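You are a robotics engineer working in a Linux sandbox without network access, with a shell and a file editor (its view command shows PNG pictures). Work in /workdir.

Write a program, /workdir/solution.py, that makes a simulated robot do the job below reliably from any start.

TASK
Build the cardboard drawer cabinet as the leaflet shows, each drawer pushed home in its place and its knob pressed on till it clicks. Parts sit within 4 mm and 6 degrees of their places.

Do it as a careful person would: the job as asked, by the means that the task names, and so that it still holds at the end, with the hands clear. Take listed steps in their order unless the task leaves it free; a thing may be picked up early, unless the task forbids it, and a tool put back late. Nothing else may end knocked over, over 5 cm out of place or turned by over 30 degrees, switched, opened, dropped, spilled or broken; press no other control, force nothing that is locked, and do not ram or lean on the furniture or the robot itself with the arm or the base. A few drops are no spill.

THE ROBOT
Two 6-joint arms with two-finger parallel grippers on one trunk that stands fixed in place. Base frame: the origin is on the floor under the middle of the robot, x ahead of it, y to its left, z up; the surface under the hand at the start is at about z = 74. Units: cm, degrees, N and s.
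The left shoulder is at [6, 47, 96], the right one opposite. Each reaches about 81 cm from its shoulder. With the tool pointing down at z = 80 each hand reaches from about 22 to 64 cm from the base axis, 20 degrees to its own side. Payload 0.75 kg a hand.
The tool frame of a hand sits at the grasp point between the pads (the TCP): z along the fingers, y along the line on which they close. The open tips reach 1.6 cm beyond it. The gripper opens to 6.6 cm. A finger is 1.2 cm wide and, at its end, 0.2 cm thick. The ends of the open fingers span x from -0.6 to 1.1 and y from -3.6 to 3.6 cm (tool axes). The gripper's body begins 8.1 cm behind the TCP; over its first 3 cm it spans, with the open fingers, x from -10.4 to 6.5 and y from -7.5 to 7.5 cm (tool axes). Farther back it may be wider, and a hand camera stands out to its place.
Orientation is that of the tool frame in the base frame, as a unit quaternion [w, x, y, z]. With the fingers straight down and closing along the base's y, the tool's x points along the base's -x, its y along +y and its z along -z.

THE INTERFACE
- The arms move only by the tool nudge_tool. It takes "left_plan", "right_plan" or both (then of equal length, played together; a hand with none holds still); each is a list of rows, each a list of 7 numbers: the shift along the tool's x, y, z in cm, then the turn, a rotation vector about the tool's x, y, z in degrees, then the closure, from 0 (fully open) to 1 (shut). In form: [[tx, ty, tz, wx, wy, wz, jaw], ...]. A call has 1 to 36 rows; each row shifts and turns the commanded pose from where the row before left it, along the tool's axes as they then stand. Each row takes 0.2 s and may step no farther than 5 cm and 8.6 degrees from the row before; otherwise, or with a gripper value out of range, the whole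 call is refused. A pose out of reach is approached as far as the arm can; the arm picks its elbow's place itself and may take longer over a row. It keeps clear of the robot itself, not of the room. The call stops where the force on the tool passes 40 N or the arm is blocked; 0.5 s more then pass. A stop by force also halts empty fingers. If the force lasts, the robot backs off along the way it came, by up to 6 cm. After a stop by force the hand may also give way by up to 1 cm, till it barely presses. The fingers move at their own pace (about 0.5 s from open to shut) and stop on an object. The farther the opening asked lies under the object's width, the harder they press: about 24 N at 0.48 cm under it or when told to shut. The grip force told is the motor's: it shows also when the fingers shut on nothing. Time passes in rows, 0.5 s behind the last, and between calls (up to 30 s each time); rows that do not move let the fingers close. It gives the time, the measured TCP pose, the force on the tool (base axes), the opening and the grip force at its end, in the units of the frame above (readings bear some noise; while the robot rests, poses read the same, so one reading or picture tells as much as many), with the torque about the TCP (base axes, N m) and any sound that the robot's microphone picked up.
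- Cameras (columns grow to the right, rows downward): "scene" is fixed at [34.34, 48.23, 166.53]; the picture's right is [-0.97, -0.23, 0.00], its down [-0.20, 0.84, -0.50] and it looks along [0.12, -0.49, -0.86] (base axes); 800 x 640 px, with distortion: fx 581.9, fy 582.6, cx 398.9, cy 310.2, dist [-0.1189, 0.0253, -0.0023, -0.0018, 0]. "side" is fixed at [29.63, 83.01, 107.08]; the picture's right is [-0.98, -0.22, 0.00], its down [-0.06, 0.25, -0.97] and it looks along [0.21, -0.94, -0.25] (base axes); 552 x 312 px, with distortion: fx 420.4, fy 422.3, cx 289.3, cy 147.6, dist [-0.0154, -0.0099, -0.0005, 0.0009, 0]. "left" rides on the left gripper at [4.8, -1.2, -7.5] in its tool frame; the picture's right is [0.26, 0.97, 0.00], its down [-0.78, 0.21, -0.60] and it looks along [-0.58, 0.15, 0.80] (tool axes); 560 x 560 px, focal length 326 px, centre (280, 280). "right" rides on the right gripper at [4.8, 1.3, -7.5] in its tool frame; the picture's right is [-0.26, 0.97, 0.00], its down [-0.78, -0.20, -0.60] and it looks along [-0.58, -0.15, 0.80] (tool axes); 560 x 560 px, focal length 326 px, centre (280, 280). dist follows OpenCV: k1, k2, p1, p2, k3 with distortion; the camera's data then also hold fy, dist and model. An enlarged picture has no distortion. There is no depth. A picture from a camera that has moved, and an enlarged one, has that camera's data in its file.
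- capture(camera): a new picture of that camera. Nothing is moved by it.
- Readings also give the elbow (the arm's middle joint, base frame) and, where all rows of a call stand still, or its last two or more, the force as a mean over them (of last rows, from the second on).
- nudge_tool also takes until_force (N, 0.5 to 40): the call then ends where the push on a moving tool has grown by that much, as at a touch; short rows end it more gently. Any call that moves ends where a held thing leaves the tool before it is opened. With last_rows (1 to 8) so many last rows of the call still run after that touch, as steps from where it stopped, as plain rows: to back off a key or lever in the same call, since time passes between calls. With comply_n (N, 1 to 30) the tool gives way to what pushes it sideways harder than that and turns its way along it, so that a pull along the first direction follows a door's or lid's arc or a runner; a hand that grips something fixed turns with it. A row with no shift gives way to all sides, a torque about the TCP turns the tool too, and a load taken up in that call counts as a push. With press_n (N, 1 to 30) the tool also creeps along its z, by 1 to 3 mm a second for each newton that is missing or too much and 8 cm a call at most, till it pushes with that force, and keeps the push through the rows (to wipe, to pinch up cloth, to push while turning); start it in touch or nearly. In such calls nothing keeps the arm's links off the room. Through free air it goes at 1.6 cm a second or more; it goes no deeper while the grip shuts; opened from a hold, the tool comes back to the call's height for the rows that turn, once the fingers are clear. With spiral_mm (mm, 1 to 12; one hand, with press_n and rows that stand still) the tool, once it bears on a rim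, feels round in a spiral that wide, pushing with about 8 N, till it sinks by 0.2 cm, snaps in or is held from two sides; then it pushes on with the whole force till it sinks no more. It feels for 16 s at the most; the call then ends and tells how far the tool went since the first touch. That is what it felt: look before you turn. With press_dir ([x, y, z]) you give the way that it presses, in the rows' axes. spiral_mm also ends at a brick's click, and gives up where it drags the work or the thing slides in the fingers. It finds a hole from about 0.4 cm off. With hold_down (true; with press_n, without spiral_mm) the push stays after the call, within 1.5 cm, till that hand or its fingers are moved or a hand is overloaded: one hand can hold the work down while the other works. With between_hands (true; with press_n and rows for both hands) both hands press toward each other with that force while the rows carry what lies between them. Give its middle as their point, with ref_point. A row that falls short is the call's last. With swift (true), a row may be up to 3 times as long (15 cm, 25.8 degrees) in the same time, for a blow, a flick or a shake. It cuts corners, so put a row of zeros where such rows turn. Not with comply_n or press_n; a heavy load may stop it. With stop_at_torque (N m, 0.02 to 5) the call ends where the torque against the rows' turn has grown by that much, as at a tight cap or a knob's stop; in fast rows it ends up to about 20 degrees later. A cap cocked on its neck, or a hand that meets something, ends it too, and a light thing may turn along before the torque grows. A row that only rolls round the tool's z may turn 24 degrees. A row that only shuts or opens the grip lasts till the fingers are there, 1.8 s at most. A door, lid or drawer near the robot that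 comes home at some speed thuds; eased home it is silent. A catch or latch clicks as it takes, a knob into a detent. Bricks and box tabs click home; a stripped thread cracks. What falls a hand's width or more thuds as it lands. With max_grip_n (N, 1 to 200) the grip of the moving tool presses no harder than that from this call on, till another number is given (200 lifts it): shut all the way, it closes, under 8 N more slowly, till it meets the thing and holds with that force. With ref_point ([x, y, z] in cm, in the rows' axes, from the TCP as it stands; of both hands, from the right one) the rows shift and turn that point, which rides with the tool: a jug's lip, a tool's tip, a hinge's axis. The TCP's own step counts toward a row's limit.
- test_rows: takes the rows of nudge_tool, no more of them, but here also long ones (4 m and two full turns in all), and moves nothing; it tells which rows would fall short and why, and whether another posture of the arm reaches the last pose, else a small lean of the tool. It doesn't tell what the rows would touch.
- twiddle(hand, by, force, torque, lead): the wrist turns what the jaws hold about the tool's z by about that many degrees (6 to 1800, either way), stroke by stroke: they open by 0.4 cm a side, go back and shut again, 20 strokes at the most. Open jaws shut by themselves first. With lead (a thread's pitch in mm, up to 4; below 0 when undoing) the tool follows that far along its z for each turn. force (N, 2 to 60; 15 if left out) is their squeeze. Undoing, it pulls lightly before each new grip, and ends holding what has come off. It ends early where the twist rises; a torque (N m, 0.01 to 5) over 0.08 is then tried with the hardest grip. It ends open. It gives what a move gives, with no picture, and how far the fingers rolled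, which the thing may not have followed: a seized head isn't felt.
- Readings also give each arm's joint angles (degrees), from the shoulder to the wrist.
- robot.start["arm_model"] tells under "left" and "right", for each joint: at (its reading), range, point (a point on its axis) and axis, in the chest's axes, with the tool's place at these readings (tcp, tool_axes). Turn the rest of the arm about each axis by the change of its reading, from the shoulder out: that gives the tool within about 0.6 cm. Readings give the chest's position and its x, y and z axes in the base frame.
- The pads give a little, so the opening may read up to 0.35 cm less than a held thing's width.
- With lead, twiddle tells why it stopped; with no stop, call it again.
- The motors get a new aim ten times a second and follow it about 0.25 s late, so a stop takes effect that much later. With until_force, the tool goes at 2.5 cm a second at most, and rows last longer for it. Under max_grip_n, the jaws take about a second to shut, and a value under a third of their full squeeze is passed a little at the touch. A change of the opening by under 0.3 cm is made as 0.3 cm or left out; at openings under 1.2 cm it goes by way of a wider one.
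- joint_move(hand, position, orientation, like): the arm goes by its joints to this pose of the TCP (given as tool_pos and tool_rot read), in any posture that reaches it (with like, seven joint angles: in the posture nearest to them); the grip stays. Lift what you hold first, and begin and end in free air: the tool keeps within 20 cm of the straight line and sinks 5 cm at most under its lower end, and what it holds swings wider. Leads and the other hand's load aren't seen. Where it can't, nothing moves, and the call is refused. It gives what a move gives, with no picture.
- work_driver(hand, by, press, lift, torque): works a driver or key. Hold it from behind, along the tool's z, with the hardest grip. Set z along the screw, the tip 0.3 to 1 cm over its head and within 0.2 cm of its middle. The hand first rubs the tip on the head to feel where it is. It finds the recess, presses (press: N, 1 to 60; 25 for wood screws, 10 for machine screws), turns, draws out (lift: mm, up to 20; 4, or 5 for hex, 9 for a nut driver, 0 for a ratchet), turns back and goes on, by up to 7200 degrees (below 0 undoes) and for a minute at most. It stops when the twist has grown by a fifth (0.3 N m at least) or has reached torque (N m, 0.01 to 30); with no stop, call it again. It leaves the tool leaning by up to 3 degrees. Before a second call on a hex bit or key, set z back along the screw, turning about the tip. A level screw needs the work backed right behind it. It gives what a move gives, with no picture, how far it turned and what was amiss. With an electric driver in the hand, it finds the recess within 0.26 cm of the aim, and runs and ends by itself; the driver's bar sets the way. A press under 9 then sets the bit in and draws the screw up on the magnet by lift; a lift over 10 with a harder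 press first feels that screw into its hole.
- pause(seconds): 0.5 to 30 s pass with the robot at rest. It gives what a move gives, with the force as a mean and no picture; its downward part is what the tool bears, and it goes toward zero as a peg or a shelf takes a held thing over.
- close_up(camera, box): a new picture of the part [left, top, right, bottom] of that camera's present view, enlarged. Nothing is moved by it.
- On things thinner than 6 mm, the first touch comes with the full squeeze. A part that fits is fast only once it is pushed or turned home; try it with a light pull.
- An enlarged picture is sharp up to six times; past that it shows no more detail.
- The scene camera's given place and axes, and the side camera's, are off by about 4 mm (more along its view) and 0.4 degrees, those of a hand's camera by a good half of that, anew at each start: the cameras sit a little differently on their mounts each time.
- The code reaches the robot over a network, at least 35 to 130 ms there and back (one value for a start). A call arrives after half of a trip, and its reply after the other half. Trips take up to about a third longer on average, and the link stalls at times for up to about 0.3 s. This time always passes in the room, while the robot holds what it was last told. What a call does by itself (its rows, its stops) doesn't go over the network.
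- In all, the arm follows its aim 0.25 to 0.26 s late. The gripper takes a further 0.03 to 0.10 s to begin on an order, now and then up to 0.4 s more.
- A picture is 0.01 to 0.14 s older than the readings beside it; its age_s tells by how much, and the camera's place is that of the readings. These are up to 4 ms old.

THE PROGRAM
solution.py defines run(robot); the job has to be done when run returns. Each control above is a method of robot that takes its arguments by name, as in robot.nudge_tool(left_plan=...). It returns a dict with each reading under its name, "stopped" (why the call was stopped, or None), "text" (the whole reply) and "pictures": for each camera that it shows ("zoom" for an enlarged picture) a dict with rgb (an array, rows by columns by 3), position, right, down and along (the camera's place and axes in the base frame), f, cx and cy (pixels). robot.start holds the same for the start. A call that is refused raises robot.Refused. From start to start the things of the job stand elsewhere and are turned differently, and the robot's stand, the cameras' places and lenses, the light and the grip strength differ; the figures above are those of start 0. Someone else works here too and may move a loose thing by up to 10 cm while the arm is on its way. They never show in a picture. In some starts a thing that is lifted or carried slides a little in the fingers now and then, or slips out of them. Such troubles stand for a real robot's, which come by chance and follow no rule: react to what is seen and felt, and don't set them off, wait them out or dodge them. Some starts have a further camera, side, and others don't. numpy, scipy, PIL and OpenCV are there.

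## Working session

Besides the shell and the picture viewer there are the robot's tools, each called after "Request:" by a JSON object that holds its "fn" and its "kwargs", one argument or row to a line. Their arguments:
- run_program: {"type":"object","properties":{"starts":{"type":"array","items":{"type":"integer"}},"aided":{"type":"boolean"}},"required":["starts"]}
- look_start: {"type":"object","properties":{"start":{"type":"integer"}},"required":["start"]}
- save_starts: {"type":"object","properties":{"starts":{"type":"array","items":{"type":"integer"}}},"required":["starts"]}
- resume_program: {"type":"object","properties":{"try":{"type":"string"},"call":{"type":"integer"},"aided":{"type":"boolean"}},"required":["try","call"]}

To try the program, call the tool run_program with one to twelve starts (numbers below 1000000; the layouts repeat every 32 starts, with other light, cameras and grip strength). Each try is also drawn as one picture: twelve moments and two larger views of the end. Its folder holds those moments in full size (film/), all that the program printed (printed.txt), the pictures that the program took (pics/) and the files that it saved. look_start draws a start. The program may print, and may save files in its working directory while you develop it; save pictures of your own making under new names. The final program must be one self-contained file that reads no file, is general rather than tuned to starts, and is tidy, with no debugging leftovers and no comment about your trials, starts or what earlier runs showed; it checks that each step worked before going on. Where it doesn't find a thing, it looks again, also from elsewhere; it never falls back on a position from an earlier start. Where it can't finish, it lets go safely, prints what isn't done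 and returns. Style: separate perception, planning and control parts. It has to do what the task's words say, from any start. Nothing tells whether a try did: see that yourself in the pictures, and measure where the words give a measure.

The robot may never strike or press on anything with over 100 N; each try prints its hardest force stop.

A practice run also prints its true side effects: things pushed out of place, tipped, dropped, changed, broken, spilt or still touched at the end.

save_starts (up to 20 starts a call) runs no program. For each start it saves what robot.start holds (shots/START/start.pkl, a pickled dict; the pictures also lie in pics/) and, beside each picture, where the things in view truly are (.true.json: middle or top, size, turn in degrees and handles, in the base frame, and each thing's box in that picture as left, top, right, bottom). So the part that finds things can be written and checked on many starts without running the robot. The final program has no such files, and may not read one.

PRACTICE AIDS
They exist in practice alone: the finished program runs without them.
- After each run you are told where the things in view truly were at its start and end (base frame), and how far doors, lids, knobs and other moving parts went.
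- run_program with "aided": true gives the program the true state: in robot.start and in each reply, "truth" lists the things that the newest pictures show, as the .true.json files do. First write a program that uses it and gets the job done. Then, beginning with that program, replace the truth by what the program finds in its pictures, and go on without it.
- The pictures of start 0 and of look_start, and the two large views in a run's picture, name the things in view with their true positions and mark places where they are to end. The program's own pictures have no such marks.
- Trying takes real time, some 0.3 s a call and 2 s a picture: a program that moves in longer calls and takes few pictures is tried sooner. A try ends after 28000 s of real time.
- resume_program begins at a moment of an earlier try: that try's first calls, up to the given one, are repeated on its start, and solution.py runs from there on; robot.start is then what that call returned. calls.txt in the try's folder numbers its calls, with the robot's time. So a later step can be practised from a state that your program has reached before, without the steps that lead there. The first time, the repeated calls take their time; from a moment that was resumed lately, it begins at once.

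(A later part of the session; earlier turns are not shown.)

```bash
cd /workdir; cat src/i_motion.py src/k_skills.py src/g2_site.py
```

```text
from h_control import *  # dev

# =============================================================================
# Control, part 2: moving the true hands
# =============================================================================

STRAINED = spread(0.08, 0.25)


class Setback(Exception):
    """A step did not go as meant; it may be tried again."""


class Motion:
    def __init__(self, world, planner):
        self.world, self.planner = world, planner

    def watch(self, hand, may_stop=False):
        """To follow every move: ends the step if the arm was stopped or has lost its load."""
        hand.catch_up()
        if hand.load is not None and hand.arm.opening < hand.slack:
            thing = hand.load
            self.world.forget(thing)
            raise Setback(f"the {thing.kind.name} has slipped out of the {hand.side} hand")
        if hand.arm.stopped and not may_stop:
            raise Setback(f"the {hand.side} arm was stopped: {hand.arm.stopped}")

    def travel(self, hand, path):
        hand.arm.follow([q - hand.parent.offsets for q in path], 0.6 if hand.load is not None and hand.load.kind is PLINTH else 1.0)
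        self.watch(hand)
        if hand.arm.adrift:
            hand.arm.realign()
            self.watch(hand)

    def try_to_go(self, hand, angles, opening=None):
        """Takes the hand to a posture on a free path; returns whether it got there."""
        for _ in range(3):
            path = self.planner.path(hand, angles, max(hand.arm.opening, opening or 0))
            if path is None:
                break
            if opening is not None:
                hand.arm.closure = 1 - opening / FULL_OPENING
            self.travel(hand, path)
            if np.abs(hand.angles - angles).max() < 5 * DEG:
                return True
        return False

    def go(self, hand, angles, opening=None):
        """The same, with the other arm moved away if it is in the way."""
        other = self.planner.other(hand)
        taken = Room(other.bodies(), None).clearance(arm_balls(hand, angles, max(hand.arm.opening, opening or 0)))[0] < 1.5
        if (taken and other.load is None) or not self.try_to_go(hand, angles, opening):
            if other.load is None:
                self.park(other)
            if not self.try_to_go(hand, angles, opening):
                raise Setback(f"the {hand.side} arm finds no way")

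    def make_room(self, stroke, load=()):
        """Parks the other hand if it is near the stroke's way."""
        other = self.planner.other(stroke.hand)
        if other.load is None and Room(other.bodies(), None).clearance(arm_balls(stroke.hand, stroke.angles, stroke.grasp.opening, load)).min() < 1.9:
            self.park(other)

    def park(self, hand):
        angles = self.planner.parking(hand)
        if np.abs(hand.angles - angles).max() > 6 * DEG and not self.try_to_go(hand, angles):
            raise Setback(f"the {hand.side} arm finds no way out")

    def readings_along(self, hand, poses):
        path, last = [hand.arm.q], hand.pose
        for T in poses:
            distance, angle = gap_between(last, T)
            for share in np.linspace(0, 1, 2 + int(max(distance, angle / 3)))[1:]:
                path.append(hand.reading_for(blend(last, T, share), path[-1]))
            last = T
        if not np.all(np.isfinite(path)):
            raise Setback(f"a pose is out of the {hand.side} arm's reach")
        return path[1:]

    def glide(self, hand, *poses, pace=0.3, free=True, **options):
        """Moves the hand on straight lines through the poses; free is False if it may touch something."""
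        hand.arm.follow(self.readings_along(hand, poses), pace, free, **options)
        self.watch(hand, "until_force" in options)

    def reach(self, hand, T, within, weights=gauge()):
        """Brings the hand to a pose in free air, as exactly as the weights ask."""
        if np.linalg.norm(weights[:3] @ step_between(hand.pose, T)) > 0.4:
            self.glide(hand, T)
        hand.arm.settle(self.readings_along(hand, [T])[-1], within, weights)
        self.watch(hand)

    @contextlib.contextmanager
    def pushing(self, hand, point):
        """For a hand whose point (tool axes) touches something: a function that pushes with a force and tells whether the hand stayed.
        The push is let off at the end."""
        arm, touching, start = hand.arm, hand.arm.q, apply(hand.pose, point)

        def push(force):
            arm.bear(touching, arm.torques_for(force, hand.angles, point))
            hand.loosen(STRAINED)
            self.watch(hand, True)
            return not arm.stopped and np.linalg.norm(apply(hand.pose, point) - start) < 1.8

        try:
            yield push
        finally:
            self.relax(hand)
            hand.loosen(9 * STRAINED)

    def relax(self, hand):
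        """Lets the arm rest where it is, so that it pushes no more."""
        hand.arm.bear(hand.arm.q, np.zeros(6))
        hand.catch_up()

    def grip(self, hand, opening, **options):
        hand.arm.grip(opening, **options)
        self.watch(hand)
from j_scout import *  # dev

# =============================================================================
# Control, part 4: picking, handing over and putting down, by sight
# =============================================================================


class Handling:
    def __init__(self, world, eyes, planner, motion, scout):
        self.world, self.eyes, self.planner, self.motion, self.scout = world, eyes, planner, motion, scout

    def measure_load(self, hand, views):
        return self.eyes.measure(views, hand.load, grip_doubt(hand.load, 0.5, 9, 2))

    def study_load(self, hand, cameras=()):
        """Measures how the part now lies in the fingers, and makes sure that it is there."""
        thing = hand.load
        thing.loosen(grip_doubt(thing, 0.08, 1.0, 0.4))
        if self.measure_load(hand, self.eyes.shots([hand.side, *cameras], [thing])):
            return
        views, believed = self.eyes.shots([hand.side, *self.eyes.fixed], [thing]), self.world.belief.save()
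        for swing in (0, 25, -25, 50, -50, 75, -75):
            thing.local = pose(FINGERTIP) @ turn(Y, swing) @ pose(-FINGERTIP) @ thing.local
            if self.measure_load(hand, views):
                return
            self.world.belief.restore(believed)
        if hand.slack < 0.1:
            self.world.forget(thing)
        raise Setback(f"the {thing.kind.name} is not to be seen in the {hand.side} hand")

    def close_on(self, hand, thing, grasp):
        """Shuts the fingers on the part, which is the hand's load from then on."""
        self.motion.grip(hand, 0.0, max_grip_n=grasp.squeeze)
        met = hand.arm.opening
        if not grasp.width - 0.3 < met < grasp.width + 0.3:
            self.motion.grip(hand, max(grasp.opening, min(met + 0.8, FULL_OPENING)))
            self.back_off(hand)
            raise Setback(f"the {hand.side} hand shut to {met:.1f} cm on the {thing.kind.name}")
        off = step_between(hand.pose, thing.pose @ grasp.pose)
        thing.reset(hand, moved(np.eye(4), off * [1, 0, 1, 0, 1, 0]) @ inverse(grasp.pose), np.zeros((6, 6)))
        thing.loosen(grip_doubt(thing, 0.15, 1.2))
        hand.load, hand.grasp, hand.slack = thing, grasp, max(met - 0.9, 0.4 * met)
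        hand.arm.friction.upset()

    def let_go(self, hand):
        hand.load = None
        self.motion.grip(hand, hand.grasp.opening)
        hand.arm.friction.upset()

    def back_off(self, hand, distance=HOVER):
        self.motion.glide(hand, hand.pose @ shift(z=-distance), free=False)

    def take_hold(self, thing, stroke):
        """Brings the hand to the grasp, looking again on the way, and shuts it. Returns the stroke as it has turned out."""
        hand, grasp, world = stroke.hand, stroke.grasp, self.world
        self.motion.make_room(stroke, apply(inverse(grasp.pose), thing.kind.points))
        self.motion.go(hand, stroke.angles[0], grasp.opening)
        for distance, within in ((2.5, 0.15), (0.0, 0.12)):
            neighbours = [other for other in self.scout.around(thing.middle, 8) if other is not thing]
            self.scout.review([self.eyes.shoot(hand.side)], [thing, *neighbours[:3]])
            if thing.misses:
                raise Setback(f"the {thing.kind.name} is not where it was")
            shifted, turned = gap_between(stroke.part @ grasp.pose, thing.pose @ grasp.pose)
            stroke = next(picks(hand, thing.kind, thing.pose, world.obstacles([thing]), world.table, [grasp]), None)
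            if stroke is None or shifted > 1.5 or turned > 15:
                raise Setback(f"the {thing.kind.name} lies otherwise than it seemed")
            self.motion.reach(hand, thing.pose @ grasp.pose @ shift(z=-distance), within)
        self.close_on(hand, thing, grasp)
        return stroke

    def pick(self, thing, stroke):
        hand, lift = stroke.hand, self.take_hold(thing, stroke).lift + 0.5 * (thing.kind is PLINTH)
        self.motion.glide(hand, lifted(hand.pose, lift * Z), pace=0.25)
        self.study_load(hand)

    def tow(self, thing, stroke, T):
        """Slides a part over the table to T."""
        hand, start = self.take_hold(thing, stroke).hand, thing.pose
        self.motion.glide(hand, lifted(hand.pose, (T - start)[:3, 3] * [1, 1, 0]), pace=0.15, free=False)
        self.motion.relax(hand)
        self.leave_on_table(hand, lifted(T, (thing.pose - T)[:3, 3] * [1, 1, 0]))

    def tell_direction(self, hand):
        """Shows a part that may be the wrong way round to the scene camera."""
        self.motion.park(self.planner.other(hand))
        angles = self.planner.showing(hand, "scene")
        if angles is not None:
            self.motion.go(hand, angles)
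            self.study_load(hand, ["scene"])

    def hand_over(self, thing, giving, taking):
        giver, taker, grasp = giving.hand, taking.hand, taking.grasp
        self.motion.go(giver, giving.angles[1])
        self.study_load(giver, ["scene"])
        waiting = taker.arm.kinematics.nearest(thing.pose @ grasp.pose @ shift(z=-HOVER - 1), taking.angles[0])
        if not np.isfinite(strain(taker, waiting)):
            raise Setback(f"the {thing.kind.name} has moved in the fingers")
        self.motion.go(taker, waiting, grasp.opening)
        for distance, within in ((3.0, 0.15), (0.0, 0.1)):
            if not self.measure_load(giver, [self.eyes.shoot(taker.side)]):
                raise Setback(f"the {taker.side} hand does not see the {thing.kind.name}")
            self.motion.reach(taker, thing.pose @ grasp.pose @ shift(z=-distance), within)
        self.close_on(taker, thing, grasp)
        self.let_go(giver)
        self.back_off(giver, HOVER + 1)
        self.study_load(taker, [giver.side])
        self.motion.park(giver)

    def put_down(self, thing, stroke):
        hand = stroke.hand
        self.motion.make_room(stroke, apply(thing.local, thing.kind.points))
        self.motion.go(hand, stroke.angles[2])
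        self.study_load(hand, self.eyes.fixed)
        T = stroke.part @ inverse(thing.local)
        self.motion.reach(hand, lifted(T, (0, 0, 1.2)), 0.2)
        self.motion.glide(hand, lifted(T, (0, 0, -0.25)), pace=0.1, free=False)
        self.leave_on_table(hand, stroke.part)

    def leave_on_table(self, hand, T):
        thing = hand.load
        self.let_go(hand)
        thing.reset(None, T, resting_doubt(thing.kind, T, 0.4, 2.5, 0.02, 0.1))
        self.back_off(hand)
        self.scout.review(self.eyes.shots([hand.side, "scene"], [thing]), [thing])

    def set_aside(self, hand):
        """Puts what the hand holds on a free piece of the table, if need be on its edge."""
        thing, obstacles = hand.load, self.world.obstacles([hand.load])
        held = replace(hand.grasp, pose=inverse(thing.local))
        for steady in (True, False):
            step = self.planner.put_down(thing.kind, hand, held, hand, held, obstacles, steady)
            if step is not None:
                return self.put_down(thing, step.strokes[0])
        raise Setback(f"there is nowhere to put the {thing.kind.name}")
from g_planner import *  # dev

# =============================================================================
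# Planning, part 3: where on the table to build
# =============================================================================


def rehearse(world, site, limit):
    """The strain of fitting the parts with the plinth at the site, as long as it stays under the limit."""
    total = 0.0
    waiting = [thing for thing in world.things if thing is not world.plinth]
    for n in sorted(range(len(LEAFLET)), key=lambda n: LEAFLET[n].kind not in DRAWERS.values()):
        place, later = LEAFLET[n], [other.kind for other in LEAFLET[n + 1 :]]
        obstacles = [(PLINTH.shape, site)] + [(other.kind.shape, site @ other.host_pose @ other.pose) for other in LEAFLET[:n]]
        obstacles += [(thing.kind.shape, thing.pose) for thing in waiting if thing.kind in later]
        costs = []
        for hand in sorted(world.hands.values(), key=lambda hand: (hand.side == "left") != (place.kind in (WALL, BACK, ROOF))):
            stroke = next(fittings(hand, place, site @ place.host_pose, obstacles, world.table), None)
            costs.append(math.inf if stroke is None else stroke.cost + 3.0 * len(costs))
            if min(costs) < 4:
                break
        total += min(costs)
        if total > limit:
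            return math.inf
    return total


def sites(world):
    """Poses of the plinth on bare table with the cabinet's front about toward the robot, the most central first."""
    table = world.table
    table.uncover(PLINTH.shape, world.plinth.pose)
    room = table.room_at(world.obstacles([world.plinth]))
    ranked = []
    for x, y, yaw in itertools.product(np.arange(44, 59, 2.0), np.arange(-18, 9, 1.0), range(230, 311, 10)):
        T = flat_pose(x, y, TABLE_TOP, yaw)
        margin = room[table.index(apply(T, PLINTH.points))].min()
        if margin > 0.6:
            ranked.append((((x - 51) / 4) ** 2 + ((y + 6) / 8) ** 2 + ((yaw - 272) / 20) ** 2 + max(2.5 - margin, 0), T))
    return [T for _, T in sorted(ranked, key=lambda entry: entry[0])]


def lifting_cost(world, T):
    obstacles = world.obstacles([world.plinth])
    return min((stroke.cost for hand in world.hands.values() for stroke in itertools.islice(picks(hand, PLINTH, T, obstacles, world.table), 1)), default=20.0)


def choose_tow(world):
    """For a plinth that lies too far off to be lifted: a stroke to one of its slots, and where to slide it. Else None."""
    plinth, table, obstacles = world.plinth, world.table, world.obstacles([world.plinth])
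    lowest, best = lifting_cost(world, plinth.pose) - 1.0, None
    if lowest < 3.5:
        return None
    table.uncover(PLINTH.shape, plinth.pose)
    room = table.room_at(obstacles)
    strokes = [stroke for hand in world.hands.values() for stroke in itertools.islice(picks(hand, PLINTH, plinth.pose, obstacles, table, TOWS), 4)]
    for length, way in itertools.product((3, 6, 9), map(direction, range(90, 271, 15))):
        T = lifted(plinth.pose, length * way)
        if all(np.mean(room[table.index(apply(plinth.pose, PLINTH.points) + share * length * way)] > 0.7) > 0.99 for share in (0.6, 1)):
            lifting = lifting_cost(world, T) + 0.1 * length
            for stroke in strokes:
                cost = lifting + 0.05 * stroke.cost + 0.2 * abs(np.cross((plinth.pose @ stroke.grasp.pose @ pose(FINGERTIP) - plinth.pose)[:3, 3], way)[2])
                if cost < lowest and next(picks(stroke.hand, PLINTH, T, obstacles, table, [stroke.grasp]), None):
                    lowest, best = cost, (stroke, T)
    return best


def choose_site(world, planner):
    """Where the cabinet is the easiest to build, of the places that the plinth can get to; None if there is none."""
    plinth, distinct = world.plinth, []
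    for T in sites(world):
        if len(distinct) < 40 and not any(distance < 2.5 and angle < 12 for distance, angle in (gap_between(T, other) for other in distinct)):
            distinct.append(T)
    best, lowest = plinth.pose, rehearse(world, plinth.pose, 90) - 8 if plinth.loose else math.inf
    for steps, tried, enough in ((1, 10, 0), (1, 40, 42), (2, 3, 42)):
        for T in distinct[:tried] if lowest > enough else ():
            route = planner.route_to_rest(plinth, T, most=steps)
            if route is not None:
                carrying = sum(2 + 0.5 * step.cost for step in route[1:])
                cost = carrying + rehearse(world, T, min(lowest, 90) - carrying)
                best, lowest = (T, cost) if cost < lowest else (best, lowest)
    return best if lowest < math.inf else None
```

```bash
cd /workdir; cat src/d_belief.py src/e2_eyes.py
```

```text
from c_edges import *  # dev

# =============================================================================
# Perception, part 2: one Kalman filter for the robot's errors and all poses
# =============================================================================


def spread(shifts, degrees):
    """A covariance of steps from standard deviations in cm and degrees (one number or three each)."""
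    return np.diag(np.concatenate([np.broadcast_to(shifts, 3), np.broadcast_to(degrees, 3) * DEG]) ** 2)


def carried(covariance, T):
    """A covariance of steps along the axes of A, as one along the axes of A @ T."""
    return step_map(T) @ covariance @ step_map(T).T


class Belief:
    """The joint covariance of small corrections to all members; each member has six."""

    def __init__(self):
        self.members, self.covariance = [], np.zeros((0, 0))

    def enrol(self, member):
        self.members.append(member)
        self.covariance = np.pad(self.covariance, (0, 6))
        return slice(len(self.covariance) - 6, len(self.covariance))

    def restart(self, columns, covariance):
        self.fade(columns, 0.0, covariance)

    def fade(self, columns, kept, added):
        self.covariance[columns] *= kept
        self.covariance[:, columns] *= kept
        self.covariance[columns, columns] += added

    def save(self):
        return self.covariance.copy(), [dict(vars(member)) for member in self.members]

    def restore(self, saved):
        self.covariance = saved[0].copy()
        for member, values in zip(self.members, saved[1]):
            vars(member).update(values)

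    def relative(self, observer, target):
        """The target's pose in the observer's axes, and how the corrections step it."""
        (A, slopes_a), (B, slopes_b) = observer.locate(), target.locate()
        T = inverse(A) @ B
        return T, slopes_b - step_map(T) @ slopes_a

    def doubt(self, slopes):
        return slopes @ self.covariance @ slopes.T

    def fuse(self, slopes, information, pull):
        """Takes in evidence on a step (its information and its pull at zero); surprising evidence counts less."""
        doubt = self.doubt(slopes)
        surprise = pull @ np.linalg.pinv(information + information @ doubt @ information, 1e-9, hermitian=True) @ pull
        weight = min(1.0, 16 / max(surprise, 1e-9)) ** 2
        gain = self.covariance @ slopes.T @ np.linalg.inv(np.eye(6) + weight * information @ doubt) * weight
        self.covariance -= gain @ information @ slopes @ self.covariance
        self.covariance = (self.covariance + self.covariance.T) / 2
        for member, step in zip(self.members, (gain @ pull).reshape(-1, 6)):
            member.correct(step)
        return surprise


class Node:
    """Something with an uncertain pose in the axes of its parent (None for the base frame)."""

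    def __init__(self, belief, parent, local, covariance):
        self.belief, self.columns = belief, belief.enrol(self)
        self.reset(parent, local, covariance)

    def reset(self, parent, local, covariance):
        self.parent, self.local = parent, local
        self.belief.restart(self.columns, covariance)

    def loosen(self, covariance):
        self.belief.fade(self.columns, 1.0, covariance)

    def correct(self, step):
        self.local = moved(self.local, step)

    def locate(self):
        slopes = np.zeros((6, len(self.belief.covariance)))
        slopes[:, self.columns] = np.eye(6)
        if self.parent is None:
            return self.local, slopes
        T, above = self.parent.locate()
        return T @ self.local, slopes + step_map(self.local) @ above

    @property
    def pose(self):
        return self.local if self.parent is None else self.parent.pose @ self.local


class Linkage:
    """Where an arm's joints put its tool, given that each of them reads wrong by an unknown angle."""

    def __init__(self, belief, arm):
        self.belief, self.arm, self.columns = belief, arm, belief.enrol(self)
        self.offsets = np.zeros(6)
        belief.restart(self.columns, np.diag(np.array([0.9, 0.6, 0.6, 1.8, 1.0, 3.5]) ** 2) * DEG**2)

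    def correct(self, step):
        self.offsets = self.offsets + step

    def locate(self):
        slopes = np.zeros((6, len(self.belief.covariance)))
        slopes[:, self.columns] = self.arm.kinematics.jacobian(self.arm.q + self.offsets)
        return self.pose, slopes

    @property
    def pose(self):
        return self.arm.kinematics.tool(self.arm.q + self.offsets)


class Hand(Node):
    """The true tool frame. Beyond the joints' offsets it wanders a little as the arm moves."""

    WANDER = spread(0.13, 0.3)

    def __init__(self, belief, arm):
        super().__init__(belief, Linkage(belief, arm), np.eye(4), self.WANDER)
        self.arm, self.side, self.last = arm, arm.side, arm.q
        self.load, self.grasp, self.slack = None, None, 0.0

    def catch_up(self):
        travel, self.last = np.abs(self.arm.q - self.last).sum(), self.arm.q
        kept = math.exp(-travel / (90 * DEG))
        self.local = blend(np.eye(4), self.local, kept)
        self.belief.fade(self.columns, kept, (1 - kept**2) * self.WANDER)
        self.belief.fade(self.parent.columns, 1.0, np.eye(6) * min(travel, 2.0) * (0.015 * DEG) ** 2)

    @property
    def angles(self):
        return self.arm.q + self.parent.offsets

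    def reading_for(self, T, like):
        """What the joints have to read for the true tool to be at T."""
        return self.arm.kinematics.nearest(T @ inverse(self.local), like + self.parent.offsets) - self.parent.offsets

    def bodies(self):
        return self.arm.kinematics.bodies(self.angles, self.arm.opening)


class Thing(Node):
    """A part of the kit. It lies loose (no parent), is held (a hand) or is built in (the part that it sits on).
    A firm part is measured as a piece of its parent's shape."""

    def __init__(self, belief, kind, T, covariance):
        super().__init__(belief, None, T, covariance)
        self.kind, self.shape, self.place, self.firm = kind, kind.shape, None, False
        self.certain, self.misses = True, 0

    def shift_by(self, move, added):
        """Takes the thing to lie at a pose that is given in its own axes."""
        self.reset(self.parent, self.local @ move, carried(self.belief.covariance[self.columns, self.columns], move) + added)

    def detach(self, parent, covariance):
        """Leaves the thing where it is, but from now on with another parent."""
        self.reset(parent, self.pose if parent is None else inverse(parent.pose) @ self.pose, covariance)

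    @property
    def middle(self):
        return apply(self.pose, self.shape.middle)

    @property
    def loose(self):
        return self.parent is None


def resting_doubt(kind, T, sideways, yaw, height=0.05, tilt=0.3):
    """The covariance for a part that rests at T."""
    level = pose(apply(T, kind.shape.middle))
    return carried(spread((sideways, sideways, height), (tilt, tilt, yaw)), inverse(level) @ T)


def grip_doubt(thing, slide, swing, skew=0.8):
    """The covariance for a held part: it may slide and swing between the pads, but hardly skew."""
    return carried(spread((slide, 0.04, slide), (skew, swing, skew)), pose(-FINGERTIP) @ thing.local)


def play_of(thing):
    """The covariance for a part in its place: the back can lean in its slot, and the others can slide."""
    if thing.kind is BACK:
        return carried(spread((0.05, 0.02, 0.01), (2.5, 0.03, 0.1)), shift(0, -BACK_LINE, -LOWER_FLOOR) @ thing.local)
    if thing.kind in (DECK, ROOF):
        return spread((0.05, 0.2, 0.02), (0.1, 0.1, 0.2))
    return carried(spread((0.1, 0.25, 0.02), (0.1, 0.1, 1.0)), pose(-thing.shape.middle))


def offset_of(thing):
    """How far a part's middle lies from its place."""
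    return ((thing.local - thing.place.pose) @ pose(thing.shape.middle))[:3, 3]


def protrusion(drawer):
    """How far a drawer stands out, together with the part that it sits on."""
    return -offset_of(drawer)[1] - (min(offset_of(drawer.parent)[1], 0) if drawer.parent.place else 0)


class World:
    """All that is believed: hands, cameras, parts and the table."""

    def __init__(self, arms, start):
        self.belief = Belief()
        self.hands = {side: Hand(self.belief, arm) for side, arm in arms.items()}
        self.cameras, self.mounts, self.lenses = {}, {}, {}
        for name, picture in start["pictures"].items():
            view = self.lenses[name] = View(picture, name, [])
            if name in self.hands:
                self.mounts[name] = inverse(arms[name].read) @ view.given
                self.cameras[name] = Node(self.belief, self.hands[name], self.mounts[name], spread((0.17, 0.17, 0.25), 0.3))
            else:
                self.cameras[name] = Node(self.belief, None, view.given, spread((0.45, 0.45, 0.9), 0.45))
        self.things, self.plinth, self.table = [], None, None
        self.last_seen, self.lost = {}, []

    def add(self, kind, T, covariance):
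        self.things.append(Thing(self.belief, kind, T, covariance))
        if kind is PLINTH:
            self.plinth = self.things[-1]
        return self.things[-1]

    def forget(self, thing):
        """Drops a part that is not where it was believed to be."""
        self.last_seen[thing.kind] = thing.middle
        if isinstance(thing.parent, Hand):
            thing.parent.load = None
        self.things.remove(thing)
        self.lost.append(thing.kind)

    def loose(self, kind=None):
        return [thing for thing in self.things if thing.loose and kind in (None, thing.kind)]

    def missing(self):
        """The kinds of all parts whose whereabouts are not known."""
        kinds = [PLINTH] + [place.kind for place in LEAFLET]
        for thing in self.things:
            kinds.remove(thing.kind)
        return kinds

    def built(self):
        return [thing for thing in self.things if thing.place is not None]

    def frame(self):
        """The parts of the cabinet's frame that can move a little on the plinth."""
        return [thing for thing in self.built() if thing.kind in (BACK, DECK, ROOF)]

    def part_at(self, name):
        return next((thing for thing in self.built() if thing.place.name == name), None)

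    def host_of(self, place):
        return self.plinth if place.host is None else self.part_at(place.host.name)

    def rebuild(self):
        """Gives each part the shape that it makes with the firm parts on it."""
        for host in self.things:
            firm = [solid.placed(thing.local) for thing in self.things if thing.firm and thing.parent is host for solid in thing.shape.solids]
            host.shape = Shape(host.kind.shape.solids + firm) if firm else host.kind.shape

    def jostle(self, things):
        """Allows for the cabinet having been touched: it may have slid, and its frame and these parts may have moved within their play."""
        self.plinth.loosen(resting_doubt(PLINTH, self.plinth.pose, 0.1, 0.5, 0, 0))
        for thing in self.built():
            if thing in self.frame() or thing in things:
                thing.reset(thing.parent, thing.local, play_of(thing))

    def obstacles(self, without=()):
        """Each part's own shape and pose."""
        return [(thing.kind.shape, thing.pose) for thing in self.things if thing not in without]
from e1_search import *  # dev

# =============================================================================
# Perception, part 5: taking pictures and updating the belief from them
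# =============================================================================

WORK_AREA = np.array([[19.0, -68.0], [71.0, 56.0]])


@dataclass
class Sight:
    """What one picture says of a thing: whether enough of it is in view, whether it is there, and the fit."""

    in_view: bool
    found: bool
    fit: Fit
    colour: float = 0.0
    surprise: float = 0.0


def agreement(sights):
    """From 0 to 1, how well a thing fits in all those pictures that it is in."""
    sights = [sight for sight in sights if sight.in_view]
    return sum(s.fit.count * s.fit.support * min(0.5 + s.colour, 1) for s in sights) / max(sum(s.fit.count for s in sights), 1)


class Eyes:
    def __init__(self, link, world):
        self.link, self.world = link, world
        self.gains = {name: [view.gains] for name, view in world.lenses.items()}
        self.fixed = [name for name in world.cameras if name not in world.hands]
        for side in world.hands:
            self.check_fingers(self.restamp(world.lenses[side]))

    def framing(self, camera, points, margin):
        """The box round the points in the camera's picture, and its share of that picture's width; None if they are out of its sight."""
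        lens, seen = self.world.lenses[camera], apply(inverse(self.world.cameras[camera].pose), points)
        pixels = lens.project_distorted(seen)
        if np.mean(lens.inside(pixels) & (seen[:, 2] > 2)) < 0.2:
            return None, 1.0
        low, high = pixels.min(0).clip(0, lens.size), pixels.max(0).clip(0, lens.size)
        share = np.clip(((high - low + 2 * margin * lens.f / seen[:, 2].mean()) / lens.size).max(), 1 / 6, 1)
        half = share * lens.size / 2
        middle = np.clip((low + high) / 2, half, lens.size - half)
        return [int(v) for v in (*np.ceil(middle - half), *np.floor(middle + half))], share

    def shoot(self, camera, points=None, margin=2.0):
        """A new view from the camera, enlarged round the points. A fixed camera gives None if they are out of its sight."""
        world = self.world
        box, share = (None, 1.0) if points is None else self.framing(camera, points, margin)
        if camera in world.hands and share > 0.5:
            picture = self.link.call("capture", camera=camera)["pictures"][camera]
        elif box is None:
            return None
        else:
            picture = self.link.call("close_up", camera=camera, box=box)["pictures"]["zoom"]
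        view = View(picture, camera, self.gains[camera])
        if camera in world.hands:
            world.hands[camera].arm.note(view.given @ inverse(world.mounts[camera]))
        for hand in world.hands.values():
            hand.catch_up()
        return self.restamp(view)

    def shots(self, cameras, things):
        """New views of the things from those of the cameras that have them in sight."""
        points = np.concatenate([apply(thing.pose, thing.shape.vertices) for thing in things])
        return list(filter(None, [self.shoot(camera, points) for camera in dict.fromkeys(cameras)]))

    def restamp(self, view):
        """Gives a view that was just taken the camera's and the arms' poses as they are now believed."""
        view.pose = self.world.cameras[view.camera].pose
        view.arms = [body for hand in self.world.hands.values() for body in hand.bodies()[: 1 if hand.side == view.camera else 4]]
        return view

    def overview(self, cameras, area):
        """Enlarged views from fixed cameras that together cover an area of the table."""
        (x0, y0), (x1, y1) = area
        cuts = np.linspace(y0, y1, 2 + int((y1 - y0) / 44))
        tiles = [np.mgrid[x0:x1:4j, a:b:4j, TABLE_TOP : TABLE_TOP + 8 : 2j].reshape(3, -1).T for a, b in itertools.pairwise(cuts)]
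        return list(filter(None, [self.shoot(camera, tile, 1.0) for camera in cameras for tile in tiles]))

    def blockers(self, view, thing):
        """All else that may hide the thing, in the camera's axes."""
        world = self.world
        others = [other for other in world.things if other is not thing]
        bodies = [(other.shape, other.pose) for other in others if not other.firm]
        back = inverse(view.pose)
        return [(shape, back @ T) for shape, T in bodies + view.arms]

    def sight(self, view, thing, doubt=None):
        """Fits the thing near where it is believed to be (within the given doubt, or the belief's), without changing the belief."""
        belief = self.world.belief
        T, slopes = belief.relative(self.world.cameras[view.camera], thing)
        doubt = (belief.doubt(slopes) if doubt is None else doubt) + carried(spread(0.06, 0.3), pose(-thing.shape.middle))
        blockers = in_the_way(thing.shape, T, self.blockers(self.restamp(view), thing))
        fit = fit_shape(view, thing.shape, T, doubt, blockers)
        if fit.count < FEWEST_POINTS:
            return Sight(False, False, fit)
        colour = colour_agreement(view, thing.shape, fit.pose, blockers)
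        return Sight(True, fit.support > GOOD_SUPPORT and (colour > GOOD_COLOUR or fit.count * (fit.support - GOOD_SUPPORT) > 25), fit, colour)

    def accept(self, view, node, fit, middle, floor=1.0, size_doubt=0.0):
        """Takes in a fit. The doubt about the apparent size, as a share, is one about the distance."""
        belief = self.world.belief
        T, slopes = belief.relative(self.world.cameras[view.camera], node)
        farther = size_doubt * np.pad(middle - inverse(T)[:3, 3], (0, 3))
        noise = floor**2 * carried(spread(0.025, 0.12), pose(-middle)) + np.outer(farther, farther)
        surprise = belief.fuse(slopes, *fit.evidence(T, noise))
        self.restamp(view)
        return surprise

    def check(self, view, thing, doubt=None):
        """Updates the belief if the thing shows where it should."""
        sight = self.sight(view, thing, doubt)
        if sight.found:
            sight.surprise = self.accept(view, thing, sight.fit, thing.shape.middle, size_doubt=0.07 * (thing.kind is KNOB))
        return sight

    def measure(self, views, thing, leeway):
        """Updates the belief from views of one moment. If the thing fits much better elsewhere within the leeway (a covariance),
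        it is taken to have moved there. Returns whether it was found, or None if it is not in view."""
        belief, before = self.world.belief, self.world.belief.save()
        sights = {view: sight for view in views if view.shows(thing) > 0.1 and (sight := self.check(view, thing)).in_view}
        if not sights:
            return None
        if agreement(sights.values()) < 0.43 or any(sight.surprise > 30 or not sight.found for sight in sights.values()):
            bar, best, believed = max(agreement(sights.values()) + 0.1, 0.42), belief.save(), thing.local
            caution = 0.006 * min(400 / sum(sight.fit.count for sight in sights.values()), 1)
            twins = [(other.shape, other.pose) for other in self.world.things if other.kind is thing.kind and other is not thing]
            for first in sorted(sights, key=lambda view: sights[view].fit.support - 0.001 * sights[view].fit.count)[:2]:
                belief.restore(before)
                thing.loosen(leeway)
                allowed = belief.covariance[thing.columns, thing.columns] + spread(0.05, 0.3)
                again = {view: self.check(view, thing) for view in sorted(sights, key=lambda view: view is not first)}
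                again[first] = self.sight(first, thing) if len(again) > 1 else again[first]
                step = step_between(believed, thing.local)
                if agreement(again.values()) > bar + caution * min(step @ np.linalg.solve(allowed, step), 30) and has_room(thing.kind, thing.pose, twins):
                    bar, best, sights = agreement(again.values()), belief.save(), again
            belief.restore(best)
        found = [view for view, sight in sights.items() if sight.found]
        if found and not thing.certain:
            self.tell_apart(found, thing, [sights[view].fit for view in found])
        return bool(found) and agreement(sights.values()) > GOOD_SUPPORT - 0.03

    def tell_apart(self, views, thing, fits):
        """Weighs the fits against the thing's look-alikes, and turns the thing round if one of them is better."""
        shape, leads = thing.shape, 0.0
        doubt = carried(spread(0.15, 1.5), pose(-shape.middle))
        for view, fit in zip(views, fits):
            blockers = in_the_way(shape, fit.pose, self.blockers(self.restamp(view), thing))
            merits = np.array([fit_shape(view, shape, fit.pose @ move, doubt, blockers).merit for move in [np.eye(4), *thing.kind.lookalikes]])
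            leads += merits[1:] - merits[0]
        clear = min(1.1 * shape.radius, 7.0)
        thing.certain = abs(max(leads)) > clear
        if max(leads) > 0.6 * clear:
            thing.shift_by(thing.kind.lookalikes[np.argmax(leads)], doubt)
            for view in views:
                self.check(view, thing)

    def check_fingers(self, view):
        """Learns from the open fingers how the hand's camera sits."""
        hand = self.world.hands[view.camera]
        T, slopes = self.world.belief.relative(self.world.cameras[view.camera], hand)
        fit = fit_shape(view, Shape(finger_tips(hand.arm.opening)), T, self.world.belief.doubt(slopes) + spread(0.03, 0.1))
        if fit.support > 0.35:
            self.accept(view, hand, fit, FINGERTIP, 2.0)

    def look_for(self, models, views, area):
        """Searches the views for the models and adds what is found to the world."""
        world = self.world
        for view in views:
            view.pose = world.cameras[view.camera].pose if view.camera in self.fixed else view.pose
        search = Search(views, world.obstacles())
        for group in ([model for model in models if model is not KNOB], [model for model in models if model is KNOB]):
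            for find in search.find_all(group, *world.table.clip(area)):
                for kind, T in RACKED if find.model is RACK else [(find.model, np.eye(4))]:
                    self.adopt(kind, find.pose @ T, carried(find.covariance, T), find.margin, views)

    def find_cabinet(self, views, area):
        """Searches the views for the plinth with all that is built on it; it is taken not to have been turned round."""
        plinth = self.world.plinth
        parts = [plinth, *self.world.built()]
        model = Model("cabinet", [solid.placed(inverse(plinth.pose) @ part.pose) for part in parts for solid in part.kind.shape.solids], [Z])
        find = Search(views, self.world.obstacles(parts)).find(model, *area)
        if find is not None:
            across = find.pose[:3, 0] * np.sign(find.pose[:3, 0] @ plinth.pose[:3, 0])
            T = flat_pose(*find.pose[:2, 3], TABLE_TOP, heading(across))
            plinth.reset(None, T, resting_doubt(PLINTH, T, 0.6, 2.0))

    def adopt(self, kind, T, covariance, margin, views):
        """Adds a part that was found. What fixed cameras alone have seen of it shares their error."""
        near = covariance + carried(spread(0.15, 1.0), pose(-kind.shape.middle))
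        fixed = all(view.camera in self.fixed for view in views)
        if kind is PLINTH:
            T, near = flat_pose(*T[:2, 3], TABLE_TOP, heading(T[:3, 0])), resting_doubt(kind, T, 0.6, 1.5)
        thing = self.world.add(kind, T, near + resting_doubt(kind, T, 2.0 if fixed else 0.3, 1.0))
        thing.certain = not kind.lookalikes or (margin > min(4 * kind.shape.radius, 14) and kind is not ROOF)
        for view in views if fixed else ():
            self.check(view, thing, near)
```

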